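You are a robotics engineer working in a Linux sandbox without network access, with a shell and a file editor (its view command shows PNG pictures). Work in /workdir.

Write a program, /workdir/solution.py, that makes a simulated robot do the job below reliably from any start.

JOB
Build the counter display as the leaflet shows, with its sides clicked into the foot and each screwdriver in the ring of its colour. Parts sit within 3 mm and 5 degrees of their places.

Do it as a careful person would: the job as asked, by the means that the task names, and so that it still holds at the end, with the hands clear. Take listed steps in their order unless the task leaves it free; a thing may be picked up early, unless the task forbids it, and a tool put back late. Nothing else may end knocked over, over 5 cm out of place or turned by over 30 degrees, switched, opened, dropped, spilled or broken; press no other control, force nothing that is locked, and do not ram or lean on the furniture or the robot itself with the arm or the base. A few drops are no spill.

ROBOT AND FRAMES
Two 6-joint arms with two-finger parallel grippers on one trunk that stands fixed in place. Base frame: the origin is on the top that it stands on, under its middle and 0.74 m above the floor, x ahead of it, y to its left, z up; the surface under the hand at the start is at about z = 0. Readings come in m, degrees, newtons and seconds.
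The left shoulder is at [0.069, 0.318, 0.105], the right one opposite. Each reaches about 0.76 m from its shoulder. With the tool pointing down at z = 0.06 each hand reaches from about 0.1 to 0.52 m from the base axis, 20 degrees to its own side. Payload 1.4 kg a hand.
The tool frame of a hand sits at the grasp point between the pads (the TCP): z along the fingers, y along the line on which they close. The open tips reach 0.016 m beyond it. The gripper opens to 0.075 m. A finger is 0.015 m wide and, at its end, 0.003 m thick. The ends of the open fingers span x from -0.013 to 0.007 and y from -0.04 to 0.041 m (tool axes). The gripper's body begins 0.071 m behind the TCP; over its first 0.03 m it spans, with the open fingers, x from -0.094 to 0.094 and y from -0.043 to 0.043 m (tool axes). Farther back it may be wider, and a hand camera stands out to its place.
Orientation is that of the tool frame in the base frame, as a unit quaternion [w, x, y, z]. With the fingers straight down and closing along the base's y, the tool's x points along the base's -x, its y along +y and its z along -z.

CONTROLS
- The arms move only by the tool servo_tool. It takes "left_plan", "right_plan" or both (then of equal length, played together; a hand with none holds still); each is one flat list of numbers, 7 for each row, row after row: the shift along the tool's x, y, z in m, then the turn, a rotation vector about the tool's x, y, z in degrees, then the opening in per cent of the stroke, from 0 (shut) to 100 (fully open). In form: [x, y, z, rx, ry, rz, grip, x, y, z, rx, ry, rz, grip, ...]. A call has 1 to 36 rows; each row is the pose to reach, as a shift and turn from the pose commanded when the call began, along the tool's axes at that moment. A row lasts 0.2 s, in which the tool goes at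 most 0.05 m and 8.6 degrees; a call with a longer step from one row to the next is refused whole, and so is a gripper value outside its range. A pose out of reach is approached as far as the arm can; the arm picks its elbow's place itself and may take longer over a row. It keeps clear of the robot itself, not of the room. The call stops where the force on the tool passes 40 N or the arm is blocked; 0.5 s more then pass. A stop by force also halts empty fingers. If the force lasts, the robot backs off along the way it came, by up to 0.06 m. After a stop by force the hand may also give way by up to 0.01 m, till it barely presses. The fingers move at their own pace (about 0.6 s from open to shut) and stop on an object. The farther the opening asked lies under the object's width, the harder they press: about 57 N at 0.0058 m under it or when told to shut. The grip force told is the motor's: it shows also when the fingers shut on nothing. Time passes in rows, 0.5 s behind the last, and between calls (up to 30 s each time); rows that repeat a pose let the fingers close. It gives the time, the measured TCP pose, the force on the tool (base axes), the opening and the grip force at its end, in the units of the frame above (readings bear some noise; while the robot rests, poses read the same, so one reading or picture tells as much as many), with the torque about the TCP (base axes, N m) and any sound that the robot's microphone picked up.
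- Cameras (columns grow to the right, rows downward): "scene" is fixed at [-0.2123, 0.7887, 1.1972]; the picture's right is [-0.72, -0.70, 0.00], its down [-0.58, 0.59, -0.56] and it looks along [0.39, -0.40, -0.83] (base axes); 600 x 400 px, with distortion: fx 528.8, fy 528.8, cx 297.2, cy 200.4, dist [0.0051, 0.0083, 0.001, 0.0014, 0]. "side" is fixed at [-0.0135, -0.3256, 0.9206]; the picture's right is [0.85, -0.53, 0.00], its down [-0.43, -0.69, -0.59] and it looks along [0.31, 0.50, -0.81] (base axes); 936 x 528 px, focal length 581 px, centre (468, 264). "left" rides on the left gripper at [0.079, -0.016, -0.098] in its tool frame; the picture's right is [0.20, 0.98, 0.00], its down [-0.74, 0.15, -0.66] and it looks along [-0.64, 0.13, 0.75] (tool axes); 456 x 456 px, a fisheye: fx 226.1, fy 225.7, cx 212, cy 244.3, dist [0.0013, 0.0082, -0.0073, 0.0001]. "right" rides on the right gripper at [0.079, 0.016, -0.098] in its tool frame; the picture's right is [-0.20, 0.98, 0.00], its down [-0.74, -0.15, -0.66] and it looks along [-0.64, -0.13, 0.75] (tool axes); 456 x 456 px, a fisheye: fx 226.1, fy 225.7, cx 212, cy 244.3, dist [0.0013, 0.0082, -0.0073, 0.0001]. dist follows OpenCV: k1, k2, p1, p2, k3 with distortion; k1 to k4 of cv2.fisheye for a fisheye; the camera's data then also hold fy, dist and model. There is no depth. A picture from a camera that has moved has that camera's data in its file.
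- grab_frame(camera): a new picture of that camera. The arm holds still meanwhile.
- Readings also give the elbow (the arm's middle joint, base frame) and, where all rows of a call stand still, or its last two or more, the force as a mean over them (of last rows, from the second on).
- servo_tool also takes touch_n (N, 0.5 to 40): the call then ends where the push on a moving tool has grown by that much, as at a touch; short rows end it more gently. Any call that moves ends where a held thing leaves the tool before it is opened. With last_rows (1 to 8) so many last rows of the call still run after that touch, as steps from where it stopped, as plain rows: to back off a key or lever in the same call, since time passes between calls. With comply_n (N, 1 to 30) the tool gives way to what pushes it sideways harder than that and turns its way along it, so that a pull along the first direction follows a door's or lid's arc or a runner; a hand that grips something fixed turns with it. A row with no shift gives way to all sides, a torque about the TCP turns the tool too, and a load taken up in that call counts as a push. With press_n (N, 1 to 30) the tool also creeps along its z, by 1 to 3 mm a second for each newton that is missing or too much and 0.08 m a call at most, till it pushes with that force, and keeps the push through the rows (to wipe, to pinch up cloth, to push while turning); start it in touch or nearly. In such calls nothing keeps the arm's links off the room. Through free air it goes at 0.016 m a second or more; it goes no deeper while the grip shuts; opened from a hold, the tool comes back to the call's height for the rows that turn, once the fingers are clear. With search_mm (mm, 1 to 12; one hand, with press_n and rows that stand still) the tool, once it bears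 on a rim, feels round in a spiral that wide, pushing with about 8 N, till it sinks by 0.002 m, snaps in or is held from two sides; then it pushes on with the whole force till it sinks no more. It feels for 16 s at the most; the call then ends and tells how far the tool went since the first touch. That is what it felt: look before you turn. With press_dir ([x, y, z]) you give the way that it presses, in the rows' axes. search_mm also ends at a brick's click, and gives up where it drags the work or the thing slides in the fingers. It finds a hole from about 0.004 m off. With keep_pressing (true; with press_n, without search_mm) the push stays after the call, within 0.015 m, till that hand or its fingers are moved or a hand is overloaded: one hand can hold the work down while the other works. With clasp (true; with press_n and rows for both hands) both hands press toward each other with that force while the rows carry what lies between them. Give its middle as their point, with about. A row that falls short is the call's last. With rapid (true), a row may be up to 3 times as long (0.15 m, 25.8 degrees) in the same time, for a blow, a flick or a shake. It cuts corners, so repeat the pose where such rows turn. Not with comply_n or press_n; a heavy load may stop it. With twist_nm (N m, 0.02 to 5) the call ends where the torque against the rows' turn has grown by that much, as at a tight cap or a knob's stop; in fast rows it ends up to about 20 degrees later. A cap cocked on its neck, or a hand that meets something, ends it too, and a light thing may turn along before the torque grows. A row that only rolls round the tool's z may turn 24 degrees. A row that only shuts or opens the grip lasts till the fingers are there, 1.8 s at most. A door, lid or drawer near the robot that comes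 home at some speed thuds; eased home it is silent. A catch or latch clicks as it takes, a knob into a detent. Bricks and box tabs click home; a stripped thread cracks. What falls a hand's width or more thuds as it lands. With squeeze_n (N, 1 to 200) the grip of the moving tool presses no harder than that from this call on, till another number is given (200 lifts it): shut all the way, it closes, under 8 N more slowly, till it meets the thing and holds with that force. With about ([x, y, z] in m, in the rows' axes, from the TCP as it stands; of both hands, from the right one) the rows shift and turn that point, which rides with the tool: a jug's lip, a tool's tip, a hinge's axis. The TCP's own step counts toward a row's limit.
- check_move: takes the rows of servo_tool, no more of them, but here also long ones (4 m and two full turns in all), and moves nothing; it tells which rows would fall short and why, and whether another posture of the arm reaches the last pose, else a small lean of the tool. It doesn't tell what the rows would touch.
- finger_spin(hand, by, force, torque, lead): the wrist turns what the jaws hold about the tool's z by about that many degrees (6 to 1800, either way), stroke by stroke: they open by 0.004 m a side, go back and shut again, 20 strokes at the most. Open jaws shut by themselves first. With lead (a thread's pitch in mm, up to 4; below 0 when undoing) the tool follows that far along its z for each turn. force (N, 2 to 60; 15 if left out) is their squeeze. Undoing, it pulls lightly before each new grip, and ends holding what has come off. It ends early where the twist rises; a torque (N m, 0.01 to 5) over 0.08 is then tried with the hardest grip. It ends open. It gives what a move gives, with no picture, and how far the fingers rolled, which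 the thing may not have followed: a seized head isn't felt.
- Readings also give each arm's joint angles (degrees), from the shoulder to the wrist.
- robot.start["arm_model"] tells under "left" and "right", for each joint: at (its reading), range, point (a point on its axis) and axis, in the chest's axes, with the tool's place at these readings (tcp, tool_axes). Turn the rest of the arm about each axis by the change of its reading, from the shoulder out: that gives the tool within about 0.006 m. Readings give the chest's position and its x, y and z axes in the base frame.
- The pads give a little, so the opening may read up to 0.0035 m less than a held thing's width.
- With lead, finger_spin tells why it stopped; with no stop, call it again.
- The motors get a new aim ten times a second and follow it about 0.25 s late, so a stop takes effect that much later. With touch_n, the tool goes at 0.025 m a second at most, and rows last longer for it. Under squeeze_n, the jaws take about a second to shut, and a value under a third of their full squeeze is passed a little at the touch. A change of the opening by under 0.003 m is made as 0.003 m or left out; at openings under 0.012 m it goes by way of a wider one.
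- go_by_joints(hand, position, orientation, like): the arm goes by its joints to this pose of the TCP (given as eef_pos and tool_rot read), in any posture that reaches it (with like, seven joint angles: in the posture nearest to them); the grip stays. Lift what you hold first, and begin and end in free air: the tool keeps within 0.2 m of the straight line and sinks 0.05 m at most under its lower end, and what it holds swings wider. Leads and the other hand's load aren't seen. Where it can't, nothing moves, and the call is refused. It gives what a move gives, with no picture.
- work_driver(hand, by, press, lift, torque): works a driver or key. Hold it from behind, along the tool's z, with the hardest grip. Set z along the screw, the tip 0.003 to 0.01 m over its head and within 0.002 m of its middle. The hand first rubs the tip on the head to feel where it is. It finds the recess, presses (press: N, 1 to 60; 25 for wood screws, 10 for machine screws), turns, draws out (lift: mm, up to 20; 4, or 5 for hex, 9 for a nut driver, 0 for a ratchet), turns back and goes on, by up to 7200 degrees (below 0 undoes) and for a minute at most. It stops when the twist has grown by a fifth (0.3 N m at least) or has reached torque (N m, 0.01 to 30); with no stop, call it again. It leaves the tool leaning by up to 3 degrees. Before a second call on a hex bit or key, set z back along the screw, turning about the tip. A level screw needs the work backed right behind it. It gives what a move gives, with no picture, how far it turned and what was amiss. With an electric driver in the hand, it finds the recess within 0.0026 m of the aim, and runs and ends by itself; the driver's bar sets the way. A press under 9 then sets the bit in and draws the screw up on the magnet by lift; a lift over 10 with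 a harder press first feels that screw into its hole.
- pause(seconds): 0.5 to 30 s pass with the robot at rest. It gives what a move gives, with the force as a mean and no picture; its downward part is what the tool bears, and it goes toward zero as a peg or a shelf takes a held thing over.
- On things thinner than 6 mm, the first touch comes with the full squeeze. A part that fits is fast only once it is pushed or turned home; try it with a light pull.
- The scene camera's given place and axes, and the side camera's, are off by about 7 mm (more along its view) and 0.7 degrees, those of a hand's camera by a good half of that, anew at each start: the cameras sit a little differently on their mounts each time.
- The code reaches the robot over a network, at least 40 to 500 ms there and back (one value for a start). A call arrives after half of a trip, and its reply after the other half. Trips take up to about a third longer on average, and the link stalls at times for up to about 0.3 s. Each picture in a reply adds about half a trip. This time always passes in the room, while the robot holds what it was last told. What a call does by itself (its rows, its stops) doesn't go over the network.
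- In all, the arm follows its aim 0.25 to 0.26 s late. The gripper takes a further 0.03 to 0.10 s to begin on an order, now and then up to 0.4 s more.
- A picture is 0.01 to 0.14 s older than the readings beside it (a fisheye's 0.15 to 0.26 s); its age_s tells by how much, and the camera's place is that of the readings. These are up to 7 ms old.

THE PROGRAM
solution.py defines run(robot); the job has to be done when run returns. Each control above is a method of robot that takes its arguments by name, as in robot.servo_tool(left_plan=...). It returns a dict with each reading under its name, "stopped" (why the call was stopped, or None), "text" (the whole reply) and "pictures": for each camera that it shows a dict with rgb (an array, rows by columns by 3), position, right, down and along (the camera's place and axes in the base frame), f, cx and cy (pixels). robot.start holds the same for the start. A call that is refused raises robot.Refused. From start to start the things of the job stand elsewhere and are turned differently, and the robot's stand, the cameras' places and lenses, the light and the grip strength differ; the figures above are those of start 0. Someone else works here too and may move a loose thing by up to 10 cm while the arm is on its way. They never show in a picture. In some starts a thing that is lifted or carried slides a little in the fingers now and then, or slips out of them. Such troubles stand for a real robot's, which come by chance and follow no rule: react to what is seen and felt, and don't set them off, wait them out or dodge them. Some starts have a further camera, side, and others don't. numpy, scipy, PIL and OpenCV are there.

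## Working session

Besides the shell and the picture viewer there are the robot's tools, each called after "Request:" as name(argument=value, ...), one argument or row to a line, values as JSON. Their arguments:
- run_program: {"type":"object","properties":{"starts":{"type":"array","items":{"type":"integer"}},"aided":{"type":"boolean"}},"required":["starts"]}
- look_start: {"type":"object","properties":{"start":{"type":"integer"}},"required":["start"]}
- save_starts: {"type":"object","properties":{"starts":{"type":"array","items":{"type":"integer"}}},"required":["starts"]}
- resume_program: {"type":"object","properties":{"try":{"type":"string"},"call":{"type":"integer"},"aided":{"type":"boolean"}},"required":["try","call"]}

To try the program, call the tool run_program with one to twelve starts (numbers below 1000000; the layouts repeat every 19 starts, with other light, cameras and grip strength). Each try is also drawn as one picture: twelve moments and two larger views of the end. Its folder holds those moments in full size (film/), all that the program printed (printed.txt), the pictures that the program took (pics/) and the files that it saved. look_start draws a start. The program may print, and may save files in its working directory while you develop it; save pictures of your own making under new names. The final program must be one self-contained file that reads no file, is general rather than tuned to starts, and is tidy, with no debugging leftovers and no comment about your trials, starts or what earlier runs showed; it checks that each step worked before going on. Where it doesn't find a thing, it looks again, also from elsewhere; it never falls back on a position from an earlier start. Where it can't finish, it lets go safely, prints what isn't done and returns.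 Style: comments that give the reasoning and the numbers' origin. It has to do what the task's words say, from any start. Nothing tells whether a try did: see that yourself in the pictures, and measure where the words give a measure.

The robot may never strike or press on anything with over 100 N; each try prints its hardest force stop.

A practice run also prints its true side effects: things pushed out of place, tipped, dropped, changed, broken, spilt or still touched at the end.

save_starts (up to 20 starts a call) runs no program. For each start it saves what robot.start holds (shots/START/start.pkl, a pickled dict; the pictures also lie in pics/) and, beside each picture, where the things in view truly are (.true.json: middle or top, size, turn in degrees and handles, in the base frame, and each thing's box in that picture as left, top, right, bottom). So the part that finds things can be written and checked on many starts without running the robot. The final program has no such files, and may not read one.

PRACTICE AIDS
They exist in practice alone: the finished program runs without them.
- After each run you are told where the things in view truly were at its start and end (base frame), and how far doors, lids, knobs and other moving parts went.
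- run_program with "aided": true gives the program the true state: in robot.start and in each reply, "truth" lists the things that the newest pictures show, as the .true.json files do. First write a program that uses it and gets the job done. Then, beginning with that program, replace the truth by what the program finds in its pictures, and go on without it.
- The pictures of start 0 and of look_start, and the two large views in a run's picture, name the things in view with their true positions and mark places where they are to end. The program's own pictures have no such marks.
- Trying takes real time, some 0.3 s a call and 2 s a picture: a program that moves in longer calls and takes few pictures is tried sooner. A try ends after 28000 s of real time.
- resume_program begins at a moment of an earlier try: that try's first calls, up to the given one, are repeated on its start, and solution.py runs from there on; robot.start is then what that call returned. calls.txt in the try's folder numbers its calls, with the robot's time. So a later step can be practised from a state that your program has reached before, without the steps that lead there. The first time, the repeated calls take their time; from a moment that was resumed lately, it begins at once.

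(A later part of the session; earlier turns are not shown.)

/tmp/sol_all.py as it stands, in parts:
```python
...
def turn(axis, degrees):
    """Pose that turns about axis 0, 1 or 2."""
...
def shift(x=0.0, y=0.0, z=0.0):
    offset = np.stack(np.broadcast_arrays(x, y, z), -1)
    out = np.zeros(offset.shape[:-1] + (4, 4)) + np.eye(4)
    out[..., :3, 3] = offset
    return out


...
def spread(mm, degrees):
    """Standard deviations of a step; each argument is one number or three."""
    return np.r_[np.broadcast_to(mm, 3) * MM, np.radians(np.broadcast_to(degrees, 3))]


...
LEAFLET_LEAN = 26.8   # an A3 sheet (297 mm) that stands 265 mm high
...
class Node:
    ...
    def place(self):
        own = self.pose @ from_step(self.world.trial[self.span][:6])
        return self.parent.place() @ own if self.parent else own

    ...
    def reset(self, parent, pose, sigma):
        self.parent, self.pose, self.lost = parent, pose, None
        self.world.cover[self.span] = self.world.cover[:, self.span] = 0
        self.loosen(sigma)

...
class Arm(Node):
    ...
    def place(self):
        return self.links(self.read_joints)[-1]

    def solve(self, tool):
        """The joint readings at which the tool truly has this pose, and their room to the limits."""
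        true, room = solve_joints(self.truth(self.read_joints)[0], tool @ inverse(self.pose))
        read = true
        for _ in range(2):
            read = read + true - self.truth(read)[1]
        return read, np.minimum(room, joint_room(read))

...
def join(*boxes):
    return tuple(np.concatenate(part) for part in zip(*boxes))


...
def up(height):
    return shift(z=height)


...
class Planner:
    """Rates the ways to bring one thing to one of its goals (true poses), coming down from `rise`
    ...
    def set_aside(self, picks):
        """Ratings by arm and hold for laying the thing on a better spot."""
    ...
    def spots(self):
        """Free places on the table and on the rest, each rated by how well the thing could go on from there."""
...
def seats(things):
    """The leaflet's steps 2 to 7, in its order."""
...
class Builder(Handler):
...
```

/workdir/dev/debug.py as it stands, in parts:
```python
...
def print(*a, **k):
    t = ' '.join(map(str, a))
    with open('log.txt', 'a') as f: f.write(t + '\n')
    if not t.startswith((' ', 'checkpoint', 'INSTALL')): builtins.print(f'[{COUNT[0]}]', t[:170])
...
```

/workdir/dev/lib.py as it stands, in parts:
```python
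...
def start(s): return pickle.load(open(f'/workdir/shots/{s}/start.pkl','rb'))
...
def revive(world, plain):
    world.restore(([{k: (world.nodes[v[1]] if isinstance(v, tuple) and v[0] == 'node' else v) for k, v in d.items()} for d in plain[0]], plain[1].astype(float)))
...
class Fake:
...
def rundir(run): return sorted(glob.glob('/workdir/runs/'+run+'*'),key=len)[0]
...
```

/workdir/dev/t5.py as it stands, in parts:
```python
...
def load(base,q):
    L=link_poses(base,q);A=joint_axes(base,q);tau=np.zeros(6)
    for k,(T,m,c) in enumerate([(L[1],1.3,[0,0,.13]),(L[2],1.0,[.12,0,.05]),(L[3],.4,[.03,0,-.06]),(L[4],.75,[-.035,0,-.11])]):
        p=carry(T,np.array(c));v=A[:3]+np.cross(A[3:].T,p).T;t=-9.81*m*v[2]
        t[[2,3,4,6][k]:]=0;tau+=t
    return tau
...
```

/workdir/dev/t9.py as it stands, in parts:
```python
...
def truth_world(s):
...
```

Request:
run_program(
  starts=[2,18,1],
)

```text
start 2: the program ran to its end; ended at 1427 s after 618 calls; force stops 0; side effects: none; picture: runs/023_start2/film.png
truly, at the start (base frame, m): display foot middle [0.279, 0.293, 0.013], turned 5.0 degrees; display sign middle [0.341, 0.0, 0.06], turned 4.0 degrees; green stubby screwdriver middle [0.232, 0.556, 0.013], turned -17.0 degrees; orange stubby screwdriver middle [0.23, 0.689, 0.013], turned -7.0 degrees; two-hole rail middle [0.133, 0.521, 0.007], turned 80.0 degrees; red screwdriver middle [0.395, 0.625, 0.013], turned 86.0 degrees; blue screwdriver middle [0.368, 0.684, 0.013], turned 91.0 degrees; yellow screwdriver middle [0.38, 0.56, 0.013], turned 91.0 degrees; three-hole rail middle [0.463, 0.376, 0.007], turned -92.0 degrees; stepped display side middle [0.292, 0.138, 0.101], turned -86.0 degrees; stepped display side middle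 [0.296, 0.068, 0.101], turned -86.0 degrees; clear model cover middle [0.425, -0.17, 0.012], turned -90.0 degrees; wide bronze bush middle [0.27, -0.25, 0.005], turned -90.0 degrees; ratchet model base middle [0.325, -0.42, 0.037], turned -90.0 degrees; toothed ratchet wheel middle [0.275, -0.16, 0.025], turned -90.0 degrees; display leaflet middle [0.609, 0.362, 0.133], turned -89.0 degrees
truly, at the end (base frame, m): display foot middle [0.274, 0.321, 0.013], turned -88.0 degrees; display sign middle [0.324, 0.322, 0.216], turned -88.0 degrees; green stubby screwdriver middle [0.232, 0.556, 0.013], turned -17.0 degrees; orange stubby screwdriver middle [0.236, 0.28, 0.098], turned -42.0 degrees; two-hole rail middle [0.235, 0.319, 0.081], turned -88.0 degrees; red screwdriver middle [0.284, 0.393, 0.136], turned -93.0 degrees; blue screwdriver middle [0.287, 0.322, 0.136], turned -114.0 degrees; yellow screwdriver middle [0.289, 0.25, 0.136], turned -66.0 degrees; three-hole rail middle [0.286, 0.321, 0.129], turned -88.0 degrees; stepped display side middle [0.27, 0.431, 0.102], turned -88.0 degrees; stepped display side middle [0.278, 0.211, 0.102], turned -88.0 degrees; slotted panel rest middle [0.336, 0.07, 0.013], turned -86.0 degrees; yellow selector cam middle [0.265, -0.073, 0.029], turned -20.0 degrees; display leaflet middle [0.609, 0.362, 0.133], turned -89.0 degrees; toothed ratchet wheel middle [0.275, -0.16, 0.025], turned -90.0 degrees
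truly, parts that move: brown mailer right inner wall turns from 90 (shut) to 0 (open) degrees: -0 at the start, -0 to -0 on the way, -0 at the end
[12] FOOT MOVED
[202] Trying again, as no hand can take the green driver where it is.
[202] Trying again, as no hand can take the green driver where it is.
[202] Trying again, as no hand can take the green driver where it is.
[202] Trying again, as no hand can take the green driver where it is.
[202] Trying again, as no hand can take the green driver where it is.
[202] Stopped, as no hand can take the green driver where it is.

start 18: the program ran to its end; ended at 1879 s after 931 calls; force stops 0; side effects: none; picture: runs/023_start18/film.png
truly, at the start (base frame, m): display foot middle [0.345, -0.036, 0.013], turned 91.0 degrees; display sign middle [0.356, -0.389, 0.06], turned -1.0 degrees; green stubby screwdriver middle [0.137, 0.144, 0.013], turned -17.0 degrees; orange stubby screwdriver middle [0.154, 0.285, 0.013], turned 22.0 degrees; two-hole rail middle [0.144, -0.062, 0.007], turned 72.0 degrees; red screwdriver middle [0.374, 0.214, 0.013], turned 97.0 degrees; blue screwdriver middle [0.411, 0.297, 0.013], turned 106.0 degrees; yellow screwdriver middle [0.366, 0.147, 0.013], turned 93.0 degrees; three-hole rail middle [0.476, -0.019, 0.007], turned -84.0 degrees; stepped display side middle [0.318, -0.248, 0.101], turned -91.0 degrees; stepped display side middle [0.317, -0.318, 0.101], turned -91.0 degrees; slotted panel rest middle [0.357, -0.319, 0.013], turned -91.0 degrees; yellow selector cam middle [0.265, -0.473, 0.029], turned -20.0 degrees; green grease tin middle [0.395, 0.52, 0.008], turned -90.0 degrees; yellow bit holder carton middle [0.245, 0.51, 0.008], turned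 5.0 degrees; clear model cover middle [0.425, -0.57, 0.012], turned -90.0 degrees
truly, at the end (base frame, m): display foot middle [0.355, -0.052, 0.013], turned -103.0 degrees; display sign middle [0.404, -0.064, 0.216], turned 77.0 degrees; green stubby screwdriver middle [0.137, 0.144, 0.013], turned -17.0 degrees; orange stubby screwdriver middle [0.154, 0.285, 0.013], turned 22.0 degrees; two-hole rail middle [0.318, -0.043, 0.081], turned -103.0 degrees; red screwdriver middle [0.382, 0.016, 0.136], turned -73.0 degrees; blue screwdriver middle [0.367, -0.054, 0.136], turned -65.0 degrees; yellow screwdriver middle [0.351, -0.125, 0.136], turned -117.0 degrees; three-hole rail middle [0.367, -0.054, 0.129], turned -103.0 degrees; stepped display side middle [0.379, 0.055, 0.102], turned -103.0 degrees; stepped display side middle [0.33, -0.159, 0.102], turned -103.0 degrees; display leaflet middle [0.622, -0.047, 0.133], turned -90.0 degrees; slotted panel rest middle [0.357, -0.319, 0.013], turned -91.0 degrees
truly, parts that move: brown mailer right inner wall turns from 90 (shut) to 0 (open) degrees: -0 at the start, -0 to -0 on the way, -0 at the end; brown mailer right wall top turns from 90 (shut) to 0 (open) degrees: -0 at the start, -0 to -0 on the way, -0 at the end; brown mailer right front ear turns from 90 (shut) to 0 (open) degrees: -0 at the start, -0 to -0 on the way, -0 at the end; brown mailer right outer wall turns from 90 (shut) to 0 (open) degrees: -0 at the start, -0 to -0 on the way, -0 at the end
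[12] FOOT MOVED
[24] FOOT MOVED
[26] FOOT MOVED
[31] FOOT MOVED
[38] FOOT MOVED
[40] FOOT MOVED
[42] FOOT MOVED
[47] FOOT MOVED
[49] FOOT MOVED
[51] FOOT MOVED
[55] FOOT MOVED
[57] FOOT MOVED
[63] FOOT MOVED
[65] FOOT MOVED
[67] FOOT MOVED
[71] FOOT MOVED
[77] FOOT MOVED
[83] FOOT MOVED
[96] Trying again, as the foot would not turn.
[135] Trying again, as the left arm was held up.
[265] Trying again, as no hand can take the orange driver where it is.
[265] Trying again, as no hand can take the orange driver where it is.
[265] Trying again, as no hand can take the orange driver where it is.
[265] Trying again, as no hand can take the orange driver where it is.
[265] Trying again, as no hand can take the orange driver where it is.
[265] Stopped, as no hand can take the orange driver where it is.

start 1: the program ran to its end; ended at 1197 s after 521 calls; force stops 0; side effects: none; picture: runs/023_start1/film.png
truly, at the start (base frame, m): display foot middle [0.326, 0.371, 0.013], turned -96.0 degrees; display sign middle [0.284, 0.012, 0.06], turned -7.0 degrees; green stubby screwdriver middle [0.209, 0.505, 0.013], turned 6.0 degrees; orange stubby screwdriver middle [0.229, 0.685, 0.013], turned 0.0 degrees; two-hole rail middle [0.132, 0.547, 0.007], turned 87.0 degrees; red screwdriver middle [0.369, 0.609, 0.013], turned 92.0 degrees; blue screwdriver middle [0.395, 0.694, 0.013], turned 90.0 degrees; yellow screwdriver middle [0.378, 0.544, 0.013], turned 91.0 degrees; three-hole rail middle [0.458, 0.354, 0.007], turned 91.0 degrees; stepped display side middle [0.261, 0.156, 0.101], turned -97.0 degrees; stepped display side middle [0.253, 0.086, 0.101], turned -97.0 degrees; clear model cover middle [0.425, -0.17, 0.012], turned -90.0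 degrees; wide bronze bush middle [0.27, -0.25, 0.005], turned -90.0 degrees; ratchet model base middle [0.325, -0.42, 0.037], turned -90.0 degrees; toothed ratchet wheel middle [0.275, -0.16, 0.025], turned -90.0 degrees; display leaflet middle [0.612, 0.378, 0.133], turned -90.0 degrees
truly, at the end (base frame, m): display foot middle [0.326, 0.371, 0.013], turned -96.0 degrees; display sign middle [0.376, 0.364, 0.216], turned -96.0 degrees; green stubby screwdriver middle [0.293, 0.413, 0.098], turned -97.0 degrees; orange stubby screwdriver middle [0.284, 0.337, 0.098], turned -115.0 degrees; two-hole rail middle [0.289, 0.375, 0.081], turned -96.0 degrees; red screwdriver middle [0.345, 0.442, 0.136], turned -114.0 degrees; blue screwdriver middle [0.338, 0.368, 0.136], turned -124.0 degrees; yellow screwdriver middle [0.331, 0.296, 0.136], turned -147.0 degrees; three-hole rail middle [0.338, 0.369, 0.129], turned -96.0 degrees; stepped display side middle [0.338, 0.48, 0.102], turned -96.0 degrees; stepped display side middle [0.314, 0.261, 0.102], turned -96.0 degrees; ratchet model base middle [0.325, -0.42, 0.037], turned -90.0 degrees; green model pawl middle [0.317, -0.623, 0.011], turned -82.0 degrees; wide bronze bush middle [0.27, -0.25, 0.005], turned -90.0 degrees; red model pawl middle [0.323, -0.733, 0.011], turned -98.0 degrees; toothed ratchet wheel middle [0.275, -0.16, 0.025], turned -90.0 degrees
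truly, parts that move: brown mailer right inner wall turns from 90 (shut) to 0 (open) degrees: -0 at the start, -0 to -0 on the way, -0 at the end
[12] FOOT MOVED
```

```bash
cd /workdir; grep -v "^  look\|bear\|     in hand\|checkpoint\|seen" runs/023_start2/log.txt | cut -c1-170 | sed -n '20,200p'
```

```text
     found rest 1.35 [345.  67.  -0.]
     found leaflet 1.25 [522. 354.   0.]
     found leaflet 1.33 [523. 361.  -0.]
     found foot 1.2 [284. 291.  -0.]
FOOT MOVED
   foot [284. 290.  -0.] 94 [3.3 3.3 0.1 0.  0.  0.3]
   rest [340.  70.  -0.] 3 [3.5 3.3 0.1 0.  0.  0.3]
   leaflet [520. 361.   0.] 2 [3.3 3.9 1.6 0.2 0.4 0.3]
   sign [345.  -0.   4.] 93 [3.4 3.7 0.3 0.1 0.3 0.3]
   first [296. 138.  25.] 4 [3.4 3.3 0.3 0.2 0.1 0.3]
   second [300.  67.  26.] 4 [3.5 3.3 0.3 0.2 0.1 0.3]
   three [470. 377.  -0.] -2 [3.3 3.6 0.1 0.  0.  0.3]
   two [137. 523.   0.] 170 [3.3 3.1 0.1 0.  0.  0.3]
   yellow [388. 564.  13.] 1 [0.3 3.4 3.4 0.4 0.3 1.3]
   blue [376. 684.  12.] 0 [0.3 3.5 3.6 0.7 0.4 1.6]
   red [402. 628.  12.] -3 [0.3 3.5 3.5 0.5 0.4 1.6]
   orange [234. 686.  12.] -97 [0.3 3.6 3.4 0.7 0.5 1.6]
   green [234. 551.  12.] -106 [0.3 3.4 3.2 0.5 0.4 1.5]
   left [-0.59  0.39 -0.67  3.25 -1.75 -1.15  0.    0.13 -0.08  0.47  0.36  0.57] [14.6   1.17 -2.52 -0.04 -0.71 -0.03]
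   right [-0.17 -0.04 -0.44 -1.   -0.48 -0.56  0.    0.1  -0.02  0.24  0.65  0.61] [-3.99 -2.14  1.11 -0.28 -0.41 -0.15]
 SLIDE [(284.0, 290.0, 94), (286.0, 332.0, 94), (286.0, 332.0, 0), (324.0, 329.0, 0)]
     foot [289.36 318.17] 91.1 w 0.0151 hand [-0.3 -0.2 -1.1 -0.9  3.1  0.2] F [-3.6 -1.  -0.8]
     foot [285.72 313.38] 64.4 w 0.0151 hand [ 1.5 -0.2 -1.1  0.3  0.5  0.9] F [4.8 2.1 0.6]
     foot [277.17 315.35] 36.9 w 0.0151 hand [-0.3 -0.4 -0.   0.2  1.4  0.9] F [ 1.3 -0.8  0.1]
     found red 1.17 [312. 657.  13.]
     foot [264.55 320.83] 8.8 w 0.0154 hand [-0.1 -0.2 -0.2  0.6  1.7  1.2] F [ 1.1 -1.8 -0.7]
 SLID [263.96 321.89] 8.927081990897873
 SLIDE [(264.0, 322.0, 9), (298.0, 342.0, 9), (298.0, 342.0, 1), (320.0, 341.0, 1)]
     found red 1.22 [399. 644.  12.]
     foot [270.81 329.48] 4.7 w 0.0154 hand [-1.7  0.2  0.1  1.9  8.4  0.7] F [-6.5 -4.9 -0.5]
 SLID [271.28 329.57] 4.820495461735056
 SLIDE [(271.0, 330.0, 5), (312.0, 331.0, 5), (312.0, 331.0, 7), (321.0, 330.0, 7)]
     foot [279.13 330.68] 2.3 w 0.0151 hand [-2.  -0.2  1.   0.   6.1 -0.1] F [-0.6  2.2  0.9]
 SLID [279.19 330.7 ] 2.388887316119776
INSTALL first side t 244.8 call 105
 PICK first side left at [ 3.  0. 88.] z [ 0.5   0.   -0.87] x [-0.87  0.   -0.5 ]
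     found green 1.46 [239. 570.  12.]
     found rest 1.17 [340.  79.   0.]
   clamp w 0.0084 [-0.3  0.  -0.5  0.  -0.1  0. ]
     found green 1.57 [231. 558.  13.]
     found red 1.41 [399. 637.  12.]
   call 138 None snap F [-0.5, -0.8, 13.7] w 0.0084
     confirm [-0.3  0.8  0.4] rot [ 0.4  0.  -0.1]
 DONE first side [0. 0. 0.] rot [-0. -0.  0.]
INSTALL second side t 329.3 call 142
 PICK second side left at [ 3.  0. 88.] z [ 0.5   0.   -0.87] x [-0.87  0.   -0.5 ]
   clamp w 0.0084 [-0.6  0.  -1.   0.  -0.   0. ]
   call 182 None snap F [1.2, -0.9, 14.0] w 0.0084
     confirm [-0.2  0.4  0.9] rot [-0.1 -0.   0.2]
 DONE second side [-0. -0.  0.] rot [0. 0. 0.]
INSTALL three-hole rail t 424.5 call 186
 PICK three-hole rail left at [ 0. 75. 20.] z [-0.    0.34 -0.94] x [-0.    0.94  0.34]
   clamp w 0.0397 [ 1.4  0.  -2.3 -0.   0.3 -0. ]
     confirm [-0.1 -0.3  0.5 -0.2 -0.3  1.1] rot [0.2 0.2 0. ]
 DONE three-hole rail [0. 0. 0. 0. 0. 0.] rot [ 0. -0. -0.]
INSTALL two-hole rail t 509.0 call 225
 PICK two-hole rail left at [ 0. 15. 23.] z [-0.    0.09 -1.  ] x [-0.    1.    0.09]
   clamp w 0.0392 [-0.4  0.  -0.6 -0.   0.1 -0. ]
     confirm [-0.  -0.  -0.6 -0.1 -0.  -0.1] rot [ 0.1 -0.8  0. ]
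 DONE two-hole rail [ 0. -0.  0.  0. -0.  0.] rot [-0.  0.  0.]
INSTALL sign t 615.8 call 262
 PICK sign left at [  0. -10.  78.] z [ 0.   -0.34 -0.94] x [-0.    0.94 -0.34]
     found rest 1.52 [339.  78.   0.]
     found rest 1.19 [339.  78.  -0.]
   clamp w 0.0043 [-0.9  0.  -1.4  0.  -0.2  0. ]
 MEET [-63.  -1.  70.  55. -23.  71.] at [  0. -90.  58.] z [ 0.    0.98 -0.17] x [-0.   -0.17 -0.98]
   clamp w 0.0043 [ 0.4 -0.  -0.  -0.   0.2 -0. ]
     confirm [ 0.1 -0.  -0.3 -0.1 -0.  -0.4] rot [-0.  -1.2  0.1]
 DONE sign [ 0. -0. -0.  0. -0. -0.] rot [0. 0. 0.]
INSTALL yellow driver t 761.2 call 331
 PICK yellow driver left at [ 7.  0. 58.] z [-0.94  0.   -0.34] x [-0.34  0.    0.94]
     found yellow 1.72 [385. 570.  13.]
   clamp w 0.0278 [-0.2  0.  -0.6  0.  -0.1  0. ]
 LAY yellow driver [0.15 0.64 0.01]
 PICK yellow driver left at [ 7.  0. 58.] z [-0.89  0.   -0.45] x [ 0.45 -0.   -0.89]
   clamp w 0.0278 [-0.8  0.   0.1  0.  -0.1 -0. ]
     refit yellow driver 0.63
     confirm [ 0.7  0.1 -1.7] rot [ 0.3 -0.3 -2.5]
 DONE yellow driver [ 0.7  0.1 -1.7] rot [ 0.3 -0.3 -2.5]
INSTALL blue driver t 911.7 call 394
 PICK blue driver left at [ 7.  0. 58.] z [-0.94  0.   -0.34] x [-0.34  0.    0.94]
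     found blue 1.72 [374. 693.  12.]
     found red 1.6 [401. 634.  12.]
     found blue 1.68 [374. 693.  12.]
   clamp w 0.0278 [-0.1  0.  -0.8  0.  -0.   0. ]
 LAY blue driver [0.11 0.54 0.01]
     found blue 1.65 [105. 539.  13.]
 PICK blue driver left at [ 7.  0. 58.] z [-0.89  0.   -0.45] x [ 0.45 -0.   -0.89]
   clamp w 0.0278 [-0.5  0.   0.6  0.  -0.1 -0. ]
     confirm [ 0.3  0.7 -1. ] rot [-0.5 -0.1 -0.9]
 DONE blue driver [ 0.3  0.7 -1. ] rot [-0.5 -0.1 -0.9]
INSTALL red driver t 1062.3 call 454
 PICK red driver left at [ 7.  0. 74.] z [-0.94  0.   -0.34] x [ 0.34 -0.   -0.94]
   clamp w 0.0281 [ 0.7  0.  -0.7  0.  -0.2 -0. ]
     refit red driver 0.67
     confirm [ 0.4 -2.9 -3.5] rot [ 3.1 -0.  -8.1]
 DONE red driver [ 0.4 -2.9 -3.5] rot [ 3.1 -0.  -8.1]
INSTALL orange driver t 1161.3 call 494
 PICK orange driver left at [10. -2. 34.] z [-0.97  0.22  0.  ] x [-0. -0. -1.]
   clamp w 0.027 [ 0.3  0.  -1.2 -0.   0.   0. ]
 LAY orange driver [0.1  0.08 0.01]
 PICK orange driver left at [ 5.  0. 34.] z [-1.  0.  0.] x [-0. -0. -1.]
     found orange 1.43 [98. 83. 12.]
     found orange 1.23 [98. 83. 12.]
   clamp w 0.0278 [ 0.2  0.  -0.1  0.   0.2 -0. ]
 LAY orange driver [0.1  0.1  0.01]
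 PICK orange driver right at [ 7.  0. 34.] z [-0.94  0.   -0.34] x [ 0.34 -0.   -0.94]
     found orange 1.54 [96. 99. 12.]
     found orange 1.42 [96. 99. 13.]
   clamp w 0.0278 [-0.2  0.  -1.   0.  -0.   0. ]
     refit orange driver 0.53
     refit orange driver 0.34
     refit orange driver 0.42
     refit orange driver 0.44
     refit orange driver 0.34
     refit orange driver 0.4
     refit orange driver 0.6
     refit orange driver 0.55
     refit orange driver 0.73
     confirm [ 0.8 -1.3  2.5] rot [ 1.7 -0.5 11.4]
 DONE orange driver [ 0.8 -1.3  2.5] rot [ 1.7 -0.5 11.4]
INSTALL green driver t 1402.7 call 608
Trying again, as no hand can take the green driver where it is.
INSTALL green driver t 1410.1 call 610
Trying again, as no hand can take the green driver where it is.
INSTALL green driver t 1414.2 call 612
Trying again, as no hand can take the green driver where it is.
INSTALL green driver t 1419.2 call 614
Trying again, as no hand can take the green driver where it is.
INSTALL green driver t 1423.2 call 616
Trying again, as no hand can take the green driver where it is.
INSTALL green driver t 1427.3 call 618
Stopped, as no hand can take the green driver where it is.
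```

```bash
cd /workdir; grep -v "^  look\|bear\|     in hand\|checkpoint\|seen" runs/023_start18/log.txt | cut -c1-170 | sed -n '20,140p'
```

```text
   three [478. -26.   0.] 6 [3.5 3.5 0.1 0.  0.  0.3]
   two [141. -68.   0.] 162 [3.5 3.4 0.1 0.  0.  0.4]
   yellow [366. 142.  13.] 2 [0.2 3.3 3.8 0.4 0.2 1.3]
   blue [412. 296.  12.] 16 [0.2 3.6 4.1 0.4 0.2 1.2]
   red [374. 210.  12.] 7 [0.2 3.4 4.  0.4 0.2 1.1]
   orange [155. 276.  12.] -67 [0.3 4.3 4.  1.5 0.5 1.6]
   green [130. 129.  13.] -107 [0.3 3.7 3.6 0.5 0.5 1.4]
   left [ 0.72  0.21  0.13 -0.47  0.81 -2.57  0.   -0.04  0.23  0.62  0.86  0.63] [-4.5  -0.72  4.1   0.2  -1.63  0.11]
   right [ 0.11 -0.73 -0.22  0.62 -2.94  2.15  0.    0.08  0.13  0.29  0.72  0.67] [  3.08 -13.6    1.47  -0.27  -0.2   -0.12]
 PICK three-hole rail left at [ 0. 15. 20.] z [ 0.   -0.5  -0.87] x [-0.    0.87 -0.5 ]
   clamp w 0.0395 [-0.1  0.  -0.3  0.  -0.1 -0. ]
 LAY three-hole rail [0.23 0.23 0.  ]
 SLIDE [(343.0, -40.0, -178), (351.0, -60.0, -178), (351.0, -60.0, 1), (322.0, -62.0, 1)]
     foot [344.51 -36.63] -178.7 w 0.0155 hand [-1.  -0.3  4.2 -2.3 -1.3  0.1] F [ 0.1 10.8 -0.2]
     found foot 1.5 [345. -37.  -0.]
FOOT MOVED
 SLID [344.93 -36.89] -178.6464835019327
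 SLIDE [(345.0, -37.0, -179), (355.0, -54.0, -179), (355.0, -54.0, -3), (317.0, -56.0, -3)]
     found foot 1.58 [342. -38.  -0.]
FOOT MOVED
     foot [338.48 -37.45] -178.5 w 0.0152 hand [ 0.1 -0.7 -0.2 -1.8  3.2  0.4] F [-5.9  5.7  1.5]
     found foot 1.53 [337. -38.  -0.]
FOOT MOVED
 SLID [337.19 -38.09] -178.5215997035051
 SLIDE [(337.0, -38.0, -179), (347.0, -48.0, -179), (347.0, -48.0, -1), (324.0, -47.0, -1)]
     foot [338.39 -37.41] -178.6 w 0.015 hand [-0.5  0.1  2.8 -0.4 -0.1 -0.2] F [-0.1  6.9  1.6]
     foot [325.93 -52.19] -161.7 w 0.0168 hand [-0.6 -0.4  3.  -3.  -0.  -4.5] F [-1.1  3.2  0.3]
     found foot 1.52 [325. -52.  -0.]
FOOT MOVED
 SLID [324.79 -52.04] -161.81841484334075
 SLIDE [(325.0, -52.0, -162), (348.0, -53.0, -162), (348.0, -53.0, 5), (320.0, -59.0, 5)]
     found foot 1.57 [323. -53.  -0.]
FOOT MOVED
     found foot 1.29 [323. -53.  -0.]
FOOT MOVED
     foot [336.32 -51.47] -170.4 w 0.015 hand [-0.4 -0.2  0.5  0.2  3.1  0.4] F [-3.8  1.6 -0.3]
     foot [367.9  -58.65] 160.4 w 0.0152 hand [0.1 0.  0.4 0.9 0.3 1.2] F [-2.   1.1 -0.6]
     found foot 1.48 [369. -58.  -0.]
FOOT MOVED
 SLID [369.25 -58.28] 160.6258676936296
 SLIDE [(369.0, -58.0, 161), (342.0, -50.0, 161), (342.0, -50.0, -6), (332.0, -40.0, -6)]
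     found foot 1.54 [369. -59.  -0.]
FOOT MOVED
     found foot 1.37 [369. -59.  -0.]
FOOT MOVED
     foot [365.56 -58.54] 162.9 w 0.0152 hand [-0.1 -0.1  0.8 -0.9 -0.7 -1.6] F [-2.6 -0.3 -1.5]
     found foot 1.51 [366. -59.  -0.]
FOOT MOVED
 SLID [365.98 -58.88] 162.95613901843828
 SLIDE [(366.0, -59.0, 163), (341.0, -56.0, 163), (341.0, -56.0, -1), (319.0, -53.0, -1)]
     found foot 1.59 [366. -59.  -0.]
FOOT MOVED
     foot [358.31 -60.59] 167.0 w 0.0155 hand [ 1.   0.1  1.1 -0.6 -0.3 -1.2] F [-3.1  1.4 -0.1]
     foot [365.65 -55.42] -159.3 w 0.0155 hand [ 1.2  0.2  0.9 -0.6 -1.  -1.2] F [-0.5  0.7 -2.3]
     found foot 1.54 [366. -55.  -0.]
FOOT MOVED
 SLID [366.33 -55.52] -158.97422232640122
 SLIDE [(366.0, -56.0, -159), (340.0, -58.0, -159), (340.0, -58.0, -9), (318.0, -60.0, -9)]
     found foot 1.56 [365. -54.  -0.]
FOOT MOVED
     found foot 1.35 [364. -54.  -0.]
FOOT MOVED
     foot [362.77 -53.74] -158.8 w 0.015 hand [ 1.3 -0.2  0.8  0.7 -3.4 -0.5] F [ 6.8 -1.5  1.3]
     found foot 1.47 [364. -53.  -0.]
FOOT MOVED
 SLID [363.72 -52.4 ] -158.6350680969168
 SLIDE [(364.0, -52.0, -159), (341.0, -53.0, -159), (341.0, -53.0, 5), (318.0, -65.0, 5)]
     foot [363.03 -51.25] -158.7 w 0.015 hand [ 0.7  0.6  1.8  0.2 -3.3 -0.2] F [6.6 3.5 0.4]
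     found foot 1.45 [364. -51.  -0.]
FOOT MOVED
 SLID [363.79 -51.35] -158.5667511774428
 SLIDE [(364.0, -51.0, -159), (339.0, -52.0, -159), (339.0, -52.0, 2), (324.0, -41.0, 2)]
     foot [362.74 -50.45] -158.1 w 0.015 hand [ 0.7  0.6  2.3  0.3 -3.2 -0.1] F [ 6.6  3.3 -3.1]
     found foot 1.42 [363. -51.  -0.]
FOOT MOVED
 SLID [362.95 -50.73] -158.18911819281013
 SLIDE [(363.0, -51.0, -158), (341.0, -47.0, -158), (341.0, -47.0, 1), (323.0, -43.0, 1)]
     foot [360.07 -50.44] -157.8 w 0.0155 hand [-1.1 -0.8  3.1 -1.4  2.2  0. ] F [ 6.8 -4.1 -1.2]
     foot [332.98 -61.73] -135.4 w 0.0152 hand [-0.3 -0.5  3.7 -0.2  0.2 -0.4] F [ 3.6 -1.3 -1. ]
     foot [332.08 -84.6 ] -108.5 w 0.0152 hand [ 1.4 -0.5  3.3 -0.  -2.9 -0.6] F [-1.9 -0.1 -1. ]
 SLID [332.13 -84.78] -108.4095627810631
 SLIDE [(332.0, -85.0, -108), (344.0, -46.0, -108), (344.0, -46.0, 4), (324.0, -49.0, 4)]
     foot [332.58 -74.8 ] -108.2 w 0.0152 hand [-0.5  0.3  1.1 -0.8  2.2 -1.6] F [0.3 1.9 0.4]
 SLID [332.44 -74.99] -108.09508587475214
Trying again, as the foot would not turn.
 SLIDE [(332.0, -75.0, -108), (343.0, -44.0, -108), (343.0, -44.0, -1), (321.0, -37.0, -1)]
     foot [331.57 -66.5 ] -111.9 w 0.015 hand [-0.7  0.3  1.  -0.4  3.3 -0.6] F [-3.4 -5.6 -0.5]
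 SLID [331.41 -66.53] -111.86274890571828
 SLIDE [(331.0, -67.0, -112), (342.0, -54.0, -112), (342.0, -54.0, -6), (322.0, -42.0, -6)]
     foot [331.74 -68.  ] -110.7 w 0.0152 hand [ 1.9  0.5  1.3 -0.8  0.5 -1.3] F [-1.2  3.  -1.5]
     foot [339.71 -84.14] -86.9 w 0.0155 hand [ 0.2  0.2  0.3 -1.2  2.8 -2. ] F [-0.9  0.7  0.5]
 SLID [339.69 -85.54] -87.14671177914478
 SLIDE [(340.0, -86.0, -87), (339.0, -49.0, -87), (339.0, -49.0, 2), (320.0, -50.0, 2)]
     foot [336.99 -78.09] -90.6 w 0.015 hand [ 0.8  0.5 -0.4 -0.6  5.  -0.3] F [-1.8 -7.   0.8]
 SLID [336.86 -78.04] -90.7400198989755
 SLIDE [(337.0, -78.0, -91), (342.0, -55.0, -91), (342.0, -55.0, -1), (319.0, -59.0, -1)]
     foot [336.82 -72.95] -92.3 w 0.0152 hand [-0.2  0.4  0.1 -1.   3.4 -0.5] F [-4.3 -6.4  0. ]
     foot [347.25 -89.48] -76.2 w 0.016 hand [ 1.5  0.2 -1.  -1.3  1.5 -3.1] F [-1.1  2.1  1.3]
 SLID [347.53 -90.43] -76.59463029757549
 SLIDE [(348.0, -90.0, -77), (338.0, -52.0, -77), (338.0, -52.0, 0), (314.0, -50.0, 0)]
     foot [347.47 -78.55] -73.8 w 0.0152 hand [-0.3 -0.2  2.8  0.1 -4.3  1.2] F [ 4.6 -9.5 -0.6]
 SLID [345.76 -79.93] -73.50094307486955
 SLIDE [(346.0, -80.0, -74), (339.0, -50.0, -74), (339.0, -50.0, 0), (327.0, -61.0, 0)]
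     foot [346.79 -71.81] -71.7 w 0.0152 hand [ 0.8 -0.2  1.5 -0.1 -3.3  0.5] F [ 5.  -7.2  0.2]
 SLID [345.05 -72.88] -71.32031909966905
 SLIDE [(345.0, -73.0, -71), (337.0, -46.0, -71), (337.0, -46.0, -2), (320.0, -40.0, -2)]
     foot [345.52 -65.7 ] -69.8 w 0.015 hand [-0.1 -0.1  2.4 -0.2 -3.2  0.3] F [ 4.3 -7.1  0.2]
 SLID [345.02 -66.99] -69.64924872798109
 SLIDE [(345.0, -67.0, -70), (335.0, -54.0, -70), (335.0, -54.0, -4), (325.0, -64.0, -4)]
Trying again, as the left arm was held up.
 SLIDE [(345.0, -70.0, -70), (338.0, -53.0, -70), (338.0, -53.0, -3), (320.0, -56.0, -3)]
     foot [337.22 -54.53] -62.1 w 0.015 hand [-0.7 -0.3  6.3 -0.3 -1.9  0.1] F [ 4.3 -3.8 -2.5]
     foot [315.46 -42.63] -40.8 w 0.0155 hand [-0.2 -0.7  5.4 -1.   0.8 -1.9] F [ 2.9  1.7 -1.1]
 SLID [315.2  -42.28] -40.764128493552505
 SLIDE [(315.0, -42.0, -41), (320.0, -44.0, -41), (320.0, -44.0, -3), (322.0, -41.0, -3)]
     foot [313.58 -38.78] -40.6 w 0.015 hand [-0.1  0.2  0.4  0.2  1.1 -0. ] F [-3.8  2.8  0.6]
     foot [328.72 -51.21] -25.1 w 0.0152 hand [-0.6  0.1  0.8  0.1  2.6 -1.1] F [-3.1 -2.1  0.2]
     foot [341.33 -48.29] -12.0 w 0.0152 hand [-0.4  0.2  1.  -0.3  0.4 -2. ] F [-1.6 -1.9 -0.6]
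 SLID [342.26 -48.32] -12.131905468932471
INSTALL first side t 1128.8 call 543
 PICK first side right at [ 3.  0. 80.] z [ 0.64  0.   -0.77] x [-0.77  0.   -0.64]
```

```bash
cd /workdir/dev; cat >> lib.py <<'E'
def load_ck(run,name):
    d=rundir(run);w=Builder(Fake(pickle.load(open(d+'/start.pkl','rb'))))
    plain,w.grips,w.world.breadth=pickle.load(open(f'{d}/{name}.ck','rb'));revive(w.world,plain)
    return w
E
cat > t43.py <<'E'
from lib import *
for run,ck,k in (('023_start2','orange',9),('023_start18','red',8)):
    w=load_ck(run,ck);seat=seats(w.things)[k];th=seat.part
    P=Planner(w.world,th,seat.base.place()@seat.goals,seat.entry+.015)
    picks=np.array([np.minimum(P.picks(a,th.place(),P.holds.poses)[:,0],P.fits) for a in P.arms])
    sp,r=P.spots()
    print(run,th.name,th.place()[:3,3],'picks',picks.max(1),'wanted',P.wanted.max(1),'spots',len(sp),r[:3],'aside',P.set_aside(picks).max(1))
    a=P.arms[0];q,room=a.solve(th.place()@P.holds.poses);print(np.sort(room)[-5:],q[room.argmax()])
E
python3 t43.py
```

```text
023_start2 green driver [0.23 0.56 0.01] picks [ 1.   -0.75] wanted [-0.06 -0.01] spots 100 [0. 0. 0.] aside [0. 0.]
[44.27 44.33 45.66 48.25 49.71] [ 65.83   4.16 125.    24.04   9.93 -10.77]
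023_start18 orange driver [0.14 0.28 0.01] picks [-0.04 -0.07] wanted [1. 1.] spots 100 [0.98 0.98 0.98] aside [0.98 0.98]
[19.55 19.6  20.78 21.19 23.77] [-40.75   1.17 145.7   63.61 -14.27  27.66]
```

View /workdir/runs/023_start18/film.png

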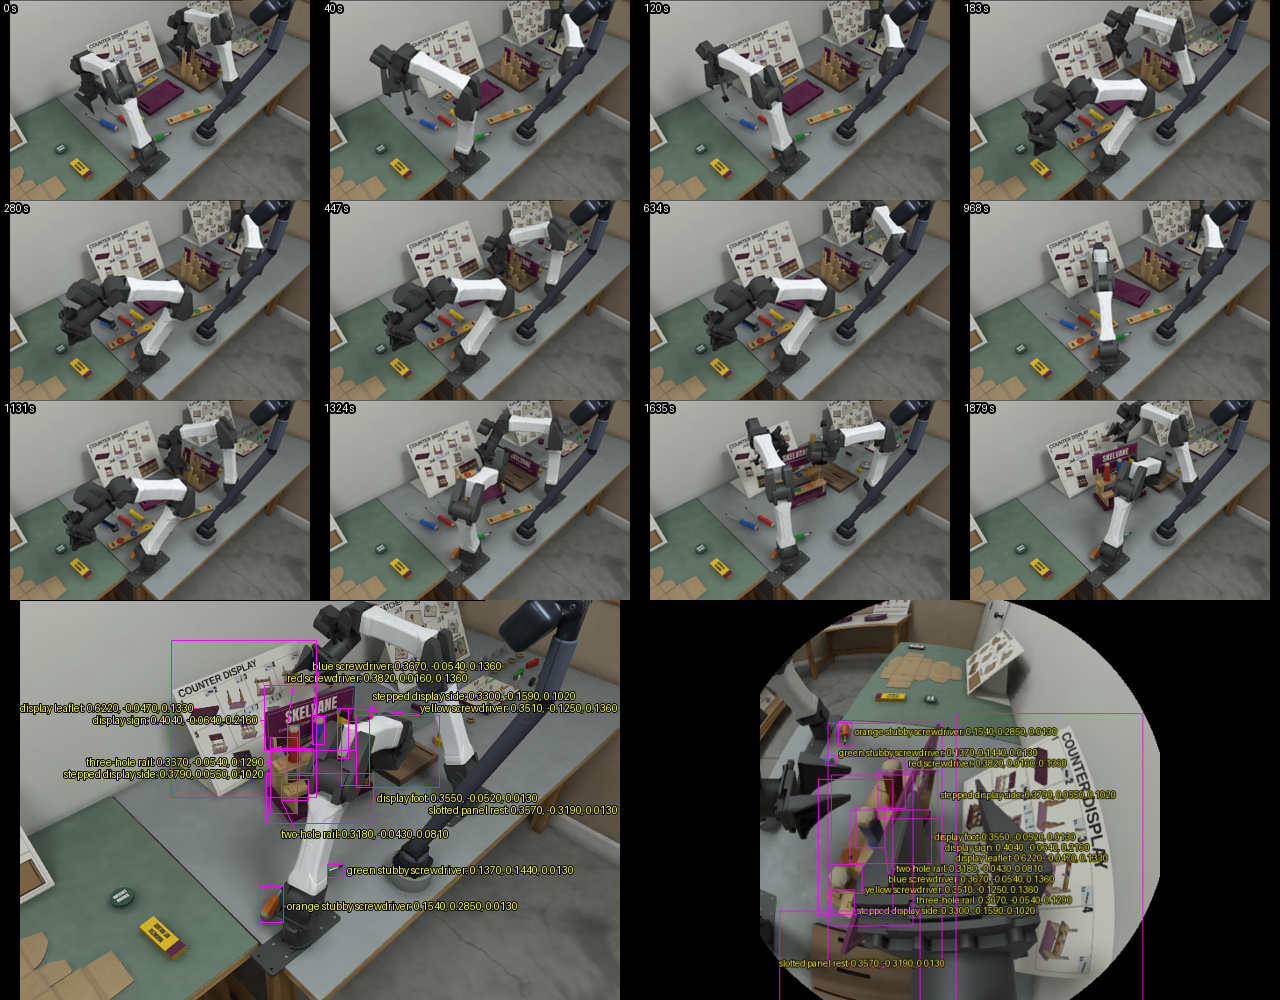

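```bash
cd /workdir/dev; grep -n "found orange" ../runs/023_start18/log.txt | head; cat > t44.py <<'E'
from t9 import *
w=truth_world(0);W=w.world;T=w.things
def rate(x,y,h):
    for t in T.values(): t.parent=t.pose=None
    T['foot'].reset(None,shift(x,y)@turn(2,h),spread(.1,.1));T['leaflet'].reset(None,shift(.52,y)@turn(1,LEAFLET_LEAN),spread(.1,.1));W.breadth=(y-.33,y+.33)
    out=[]
    for seat in seats(T):
        upper=[T['three-hole rail']] if seat.drop else []
        P=Planner(W,seat.part,seat.base.place()@up(seat.drop)@seat.goals[::2 if len(seat.goals)>2 else 1]@seat.lean,seat.entry+.015-seat.drop,upper)
        out.append(P.wanted.max());seat.part.reset(seat.base,seat.goal,spread(.1,.1))
    k=np.argmin(out);return '%5.1f%s'%(out[k],'ssRrSybrog'[k])
for h in map(int,sys.argv[1:]):
    print('heading',h,'x:',np.arange(.24,.43,.02))
    for y in (-.15,-.05,.05,.15,.22,.3,.38,.45):
        print('%5.2f'%y,' '.join(rate(x,y,h) for x in np.arange(.24,.43,.02)),flush=True)
E
(timeout 570 python3 t44.py 0 -15 > /tmp/a.txt 2>&1 &  timeout 570 python3 t44.py 15 30 > /tmp/b.txt 2>&1; wait); cat /tmp/a.txt /tmp/b.txt
```

```text
22:     found orange 1.39 [156. 276.  12.]
heading 0 x: [0.24 0.26 0.28 0.3  0.32 0.34 0.36 0.38 0.4  0.42]
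-0.15   0.8o   1.0s   1.0s   1.0s   1.0s   1.0s   1.0s   1.0s   1.0s   1.0s
-0.05   1.0s   1.0s   1.0s   1.0s   1.0s   1.0s   1.0S   1.0S   0.8S   0.7S
 0.05   1.0s   1.0s   1.0s   1.0s   1.0s   1.0s   1.0S   1.0S   0.8S   0.7S
 0.15  -0.0g   0.5g   1.0s   1.0s   1.0s   1.0s   1.0s   1.0s   1.0s   1.0s
 0.22  -0.0r  -0.0g   0.3g   0.8g   1.0s   1.0s   1.0s   1.0s   1.0s   0.8R
 0.30  -0.0g  -0.0g  -0.0g   0.4R   0.4R   0.4R   0.4R   0.3R   0.2R   0.0R
 0.38  -0.0g   0.6g   0.8o   1.0s   1.0s   1.0s   1.0s   1.0s   0.9S   0.3S
 0.45   0.6o   0.6o   1.0s   1.0s   0.7S   0.2S  -0.8S  -0.8S  -0.8S  -0.8S
heading -15 x: [0.24 0.26 0.28 0.3  0.32 0.34 0.36 0.38 0.4  0.42]
-0.15   1.0s   1.0s   1.0s   0.9S   0.8S   0.4S  -0.0S  -0.0S  -0.0S  -0.1S
-0.05   1.0s   1.0s   1.0s   1.0s   1.0s   1.0s   1.0s   1.0s   1.0s   1.0S
 0.05   1.0s   1.0s   1.0s   1.0s   1.0s   1.0s   1.0s   1.0s   1.0s   1.0s
 0.15   0.1g   0.7g   1.0s   1.0s   1.0s   1.0s   1.0s   1.0s   0.7R   0.3R
 0.22  -0.0g  -0.0g   0.4g   0.9R   0.5R   0.5R   0.4R   0.3R   0.2R   0.1R
 0.30  -0.1b  -0.0g   0.5g   0.8o   1.0s   1.0s   1.0s   1.0s   1.0s   1.0s
 0.38  -0.0o  -0.0o   0.7o   0.8o   1.0s   1.0s   1.0s   1.0s   1.0s   1.0s
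 0.45  -0.0o   0.5o   0.9y   1.0s   1.0s   1.0s   1.0s   1.0s   0.7S   0.2S
heading 15 x: [0.24 0.26 0.28 0.3  0.32 0.34 0.36 0.38 0.4  0.42]
-0.15   0.7o   0.8o   1.0s   1.0s   1.0s   1.0s   1.0s   1.0s   0.7R   0.3R
-0.05   1.0s   1.0s   1.0s   1.0s   1.0s   1.0s   1.0s   1.0s   1.0s   1.0s
 0.05   1.0s   1.0s   1.0s   1.0s   1.0s   1.0s   1.0s   1.0s   1.0s   1.0S
 0.15  -0.0g   0.5g   1.0s   0.9S   0.8S   0.4S  -0.0S  -0.0S  -0.0S  -0.1S
 0.22  -0.0g   0.4g   0.6g   0.9S   0.5S   0.4S   0.3S   0.1S   0.0S  -0.0S
 0.30  -0.1r  -0.0g  -0.1g   0.5g   1.0s   0.9S   0.8S   0.6S   0.1S  -0.8S
 0.38  -0.1g   0.0g   0.6R   0.6R   0.5S  -0.6S  -0.8S  -0.8S  -0.8S  -0.8S
 0.45   0.0S  -0.6S  -0.8S  -0.8S  -0.8S  -0.8S  -0.8S  -0.8S  -0.8S  -0.8S
heading 30 x: [0.24 0.26 0.28 0.3  0.32 0.34 0.36 0.38 0.4  0.42]
-0.15   0.4o   0.6g   1.0s   1.0s   1.0s   1.0s   1.0s   1.0s   1.0s   0.8R
-0.05   0.7s   1.0s   1.0s   1.0s   1.0s   1.0s   1.0s   1.0s   1.0s   1.0s
 0.05   1.0s   1.0s   1.0s   1.0s   1.0s   1.0s   1.0s   1.0s   1.0s   1.0s
 0.15   0.1S   0.2S   0.3S   0.6S   0.8S   1.0S   1.0s   1.0s   1.0s   1.0s
 0.22   0.1S   0.1S   0.0S  -0.1S  -0.2S  -0.0S  -0.0S  -0.2S  -0.1S   0.0S
 0.30   0.2S   0.1S  -0.0S  -0.0S  -0.5S  -0.5S  -0.5S  -0.8S  -0.8S  -0.8S
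 0.38  -0.8S  -0.8S  -0.8S  -0.8S  -0.8S  -0.8S  -0.8S  -0.8S  -0.8S  -0.8S
 0.45  -0.8S  -0.8S  -0.8S  -0.8S  -0.8S  -0.8S  -0.8S  -0.8S  -0.8S  -0.8S
```

```bash
cd /workdir/dev; cat > t45.py <<'E'
from lib import *
run='023_start18'
for ck in 'front foot first second three two sign yellow blue red'.split():
    w=load_ck(run,ck);print(ck,*[(n,(w.things[n].place()[:2,3]*1e3).round()) for n in ('orange driver','green driver','rest','foot','leaflet')],w.arms['left'].errors[12:15]*1e3,np.degrees(w.arms['left'].errors[:6]))
E
python3 t45.py; grep -v "bear\|     in hand\|checkpoint\|seen" ../runs/023_start18/log.txt | cut -c1-190 | sed -n '/held up/,+12p'
```

```text
front ('orange driver', array([155., 276.])) ('green driver', array([130., 129.])) ('rest', array([ 358., -326.])) ('foot', array([344., -41.])) ('leaflet', array([529., -51.])) [-4.5  -0.72  4.1 ] [ 0.72  0.21  0.13 -0.47  0.81 -2.57]
foot ('orange driver', array([140., 278.])) ('green driver', array([117., 136.])) ('rest', array([ 348., -316.])) ('foot', array([342., -48.])) ('leaflet', array([515., -39.])) [-18.51   2.24  -1.7 ] [ 1.14  0.1  -1.12  1.05  0.83 -2.45]
first ('orange driver', array([139., 279.])) ('green driver', array([116., 137.])) ('rest', array([ 347., -316.])) ('foot', array([342., -48.])) ('leaflet', array([514., -38.])) [-19.42   2.73  -1.83] [ 1.1   0.2  -1.26  1.13  0.79 -2.53]
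second ('orange driver', array([138., 279.])) ('green driver', array([116., 137.])) ('rest', array([ 347., -316.])) ('foot', array([341., -47.])) ('leaflet', array([513., -38.])) [-19.27   3.12  -1.59] [ 1.06  0.2  -1.44  1.02  0.82 -2.61]
three ('orange driver', array([138., 279.])) ('green driver', array([116., 137.])) ('rest', array([ 347., -316.])) ('foot', array([340., -48.])) ('leaflet', array([513., -38.])) [-19.02   3.19  -1.73] [ 1.05  0.18 -1.48  1.04  0.84 -2.66]
two ('orange driver', array([138., 279.])) ('green driver', array([115., 136.])) ('rest', array([ 347., -316.])) ('foot', array([340., -48.])) ('leaflet', array([513., -38.])) [-19.19   3.5   -1.74] [ 1.01  0.13 -1.45  1.01  0.86 -2.73]
sign ('orange driver', array([138., 279.])) ('green driver', array([115., 137.])) ('rest', array([ 347., -316.])) ('foot', array([340., -47.])) ('leaflet', array([513., -38.])) [-19.04   3.64  -1.5 ] [ 0.99  0.14 -1.38  0.95  0.86 -2.73]
yellow ('orange driver', array([138., 278.])) ('green driver', array([116., 136.])) ('rest', array([ 347., -316.])) ('foot', array([340., -48.])) ('leaflet', array([513., -38.])) [-18.92   3.35  -1.39] [ 1.    0.2  -1.34  0.93  0.84 -2.74]
blue ('orange driver', array([138., 278.])) ('green driver', array([115., 136.])) ('rest', array([ 347., -316.])) ('foot', array([341., -47.])) ('leaflet', array([513., -38.])) [-19.03   3.06  -1.24] [ 1.01  0.27 -1.27  0.87  0.8  -2.71]
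red ('orange driver', array([138., 278.])) ('green driver', array([115., 136.])) ('rest', array([ 347., -316.])) ('foot', array([341., -47.])) ('leaflet', array([513., -38.])) [-18.92   2.96  -1.15] [ 1.01  0.35 -1.22  0.85  0.79 -2.69]
Trying again, as the left arm was held up.
 SLIDE [(345.0, -70.0, -70), (338.0, -53.0, -70), (338.0, -53.0, -3), (320.0, -56.0, -3)]
  look 136 left c491 t1041 [-0.9 -0.2  0.4 -0.1 -0.1 -0.1] foot:0.92/168 rest:0.98/57 leaflet:0.67/38 sign:0.79/15 first:0.79/83 second:0.86/29
  look 137 left c494 t1046 [ 0.9 -0.3 -1.  -0.   0.2 -0.2] leaflet:0.40/35 foot:0.83/146 rest:1.00/36 sign:0.89/11 first:0.83/58 second:0.96/24
  look 138 left c496 t1048 [-0.4 -1.1  0.8 -0.1  0.1 -0.1] leaflet:0.43/27 foot:0.81/125 rest:1.00/9 first:0.80/44 second:0.91/18
  look 139 left c506 t1061 [-1.1 -1.3  0.5 -0.  -0.4 -0.2] foot:0.89/110 rest:0.96/15 leaflet:0.49/23 sign:0.96/12 first:0.89/29 second:0.93/12
     foot [337.22 -54.53] -62.1 w 0.015 hand [-0.7 -0.3  6.3 -0.3 -1.9  0.1] F [ 4.3 -3.8 -2.5]
  look 140 left c510 t1068 [-0.8  0.1 -0.5  0.6 -0.4 -0.1] foot:0.93/114 rest:0.91/20 leaflet:0.83/46 sign:0.96/18 first:0.79/17 yellow:0.84/58
     foot [315.46 -42.63] -40.8 w 0.0155 hand [-0.2 -0.7  5.4 -1.   0.8 -1.9] F [ 2.9  1.7 -1.1]
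  look 141 left c514 t1074 [-0.1 -0.7 -0.3 -0.1  0.3 -0.2] foot:0.94/150 rest:0.97/38 leaflet:0.74/43 sign:0.97/16 first:0.83/42 yellow:0.76/79 red:0.51/29
 SLID [315.2  -42.28] -40.764128493552505
 SLIDE [(315.0, -42.0, -41), (320.0, -44.0, -41), (320.0, -44.0, -3), (322.0, -41.0, -3)]
  look 142 right c520 t1098 [ 1.9 -1.8 -1.6 -0.4 -0.4 -0.5] foot:0.92/211 rest:0.82/37 leaflet:0.71/22 sign:0.95/10 second:0.54/10 two:0.64/228
```

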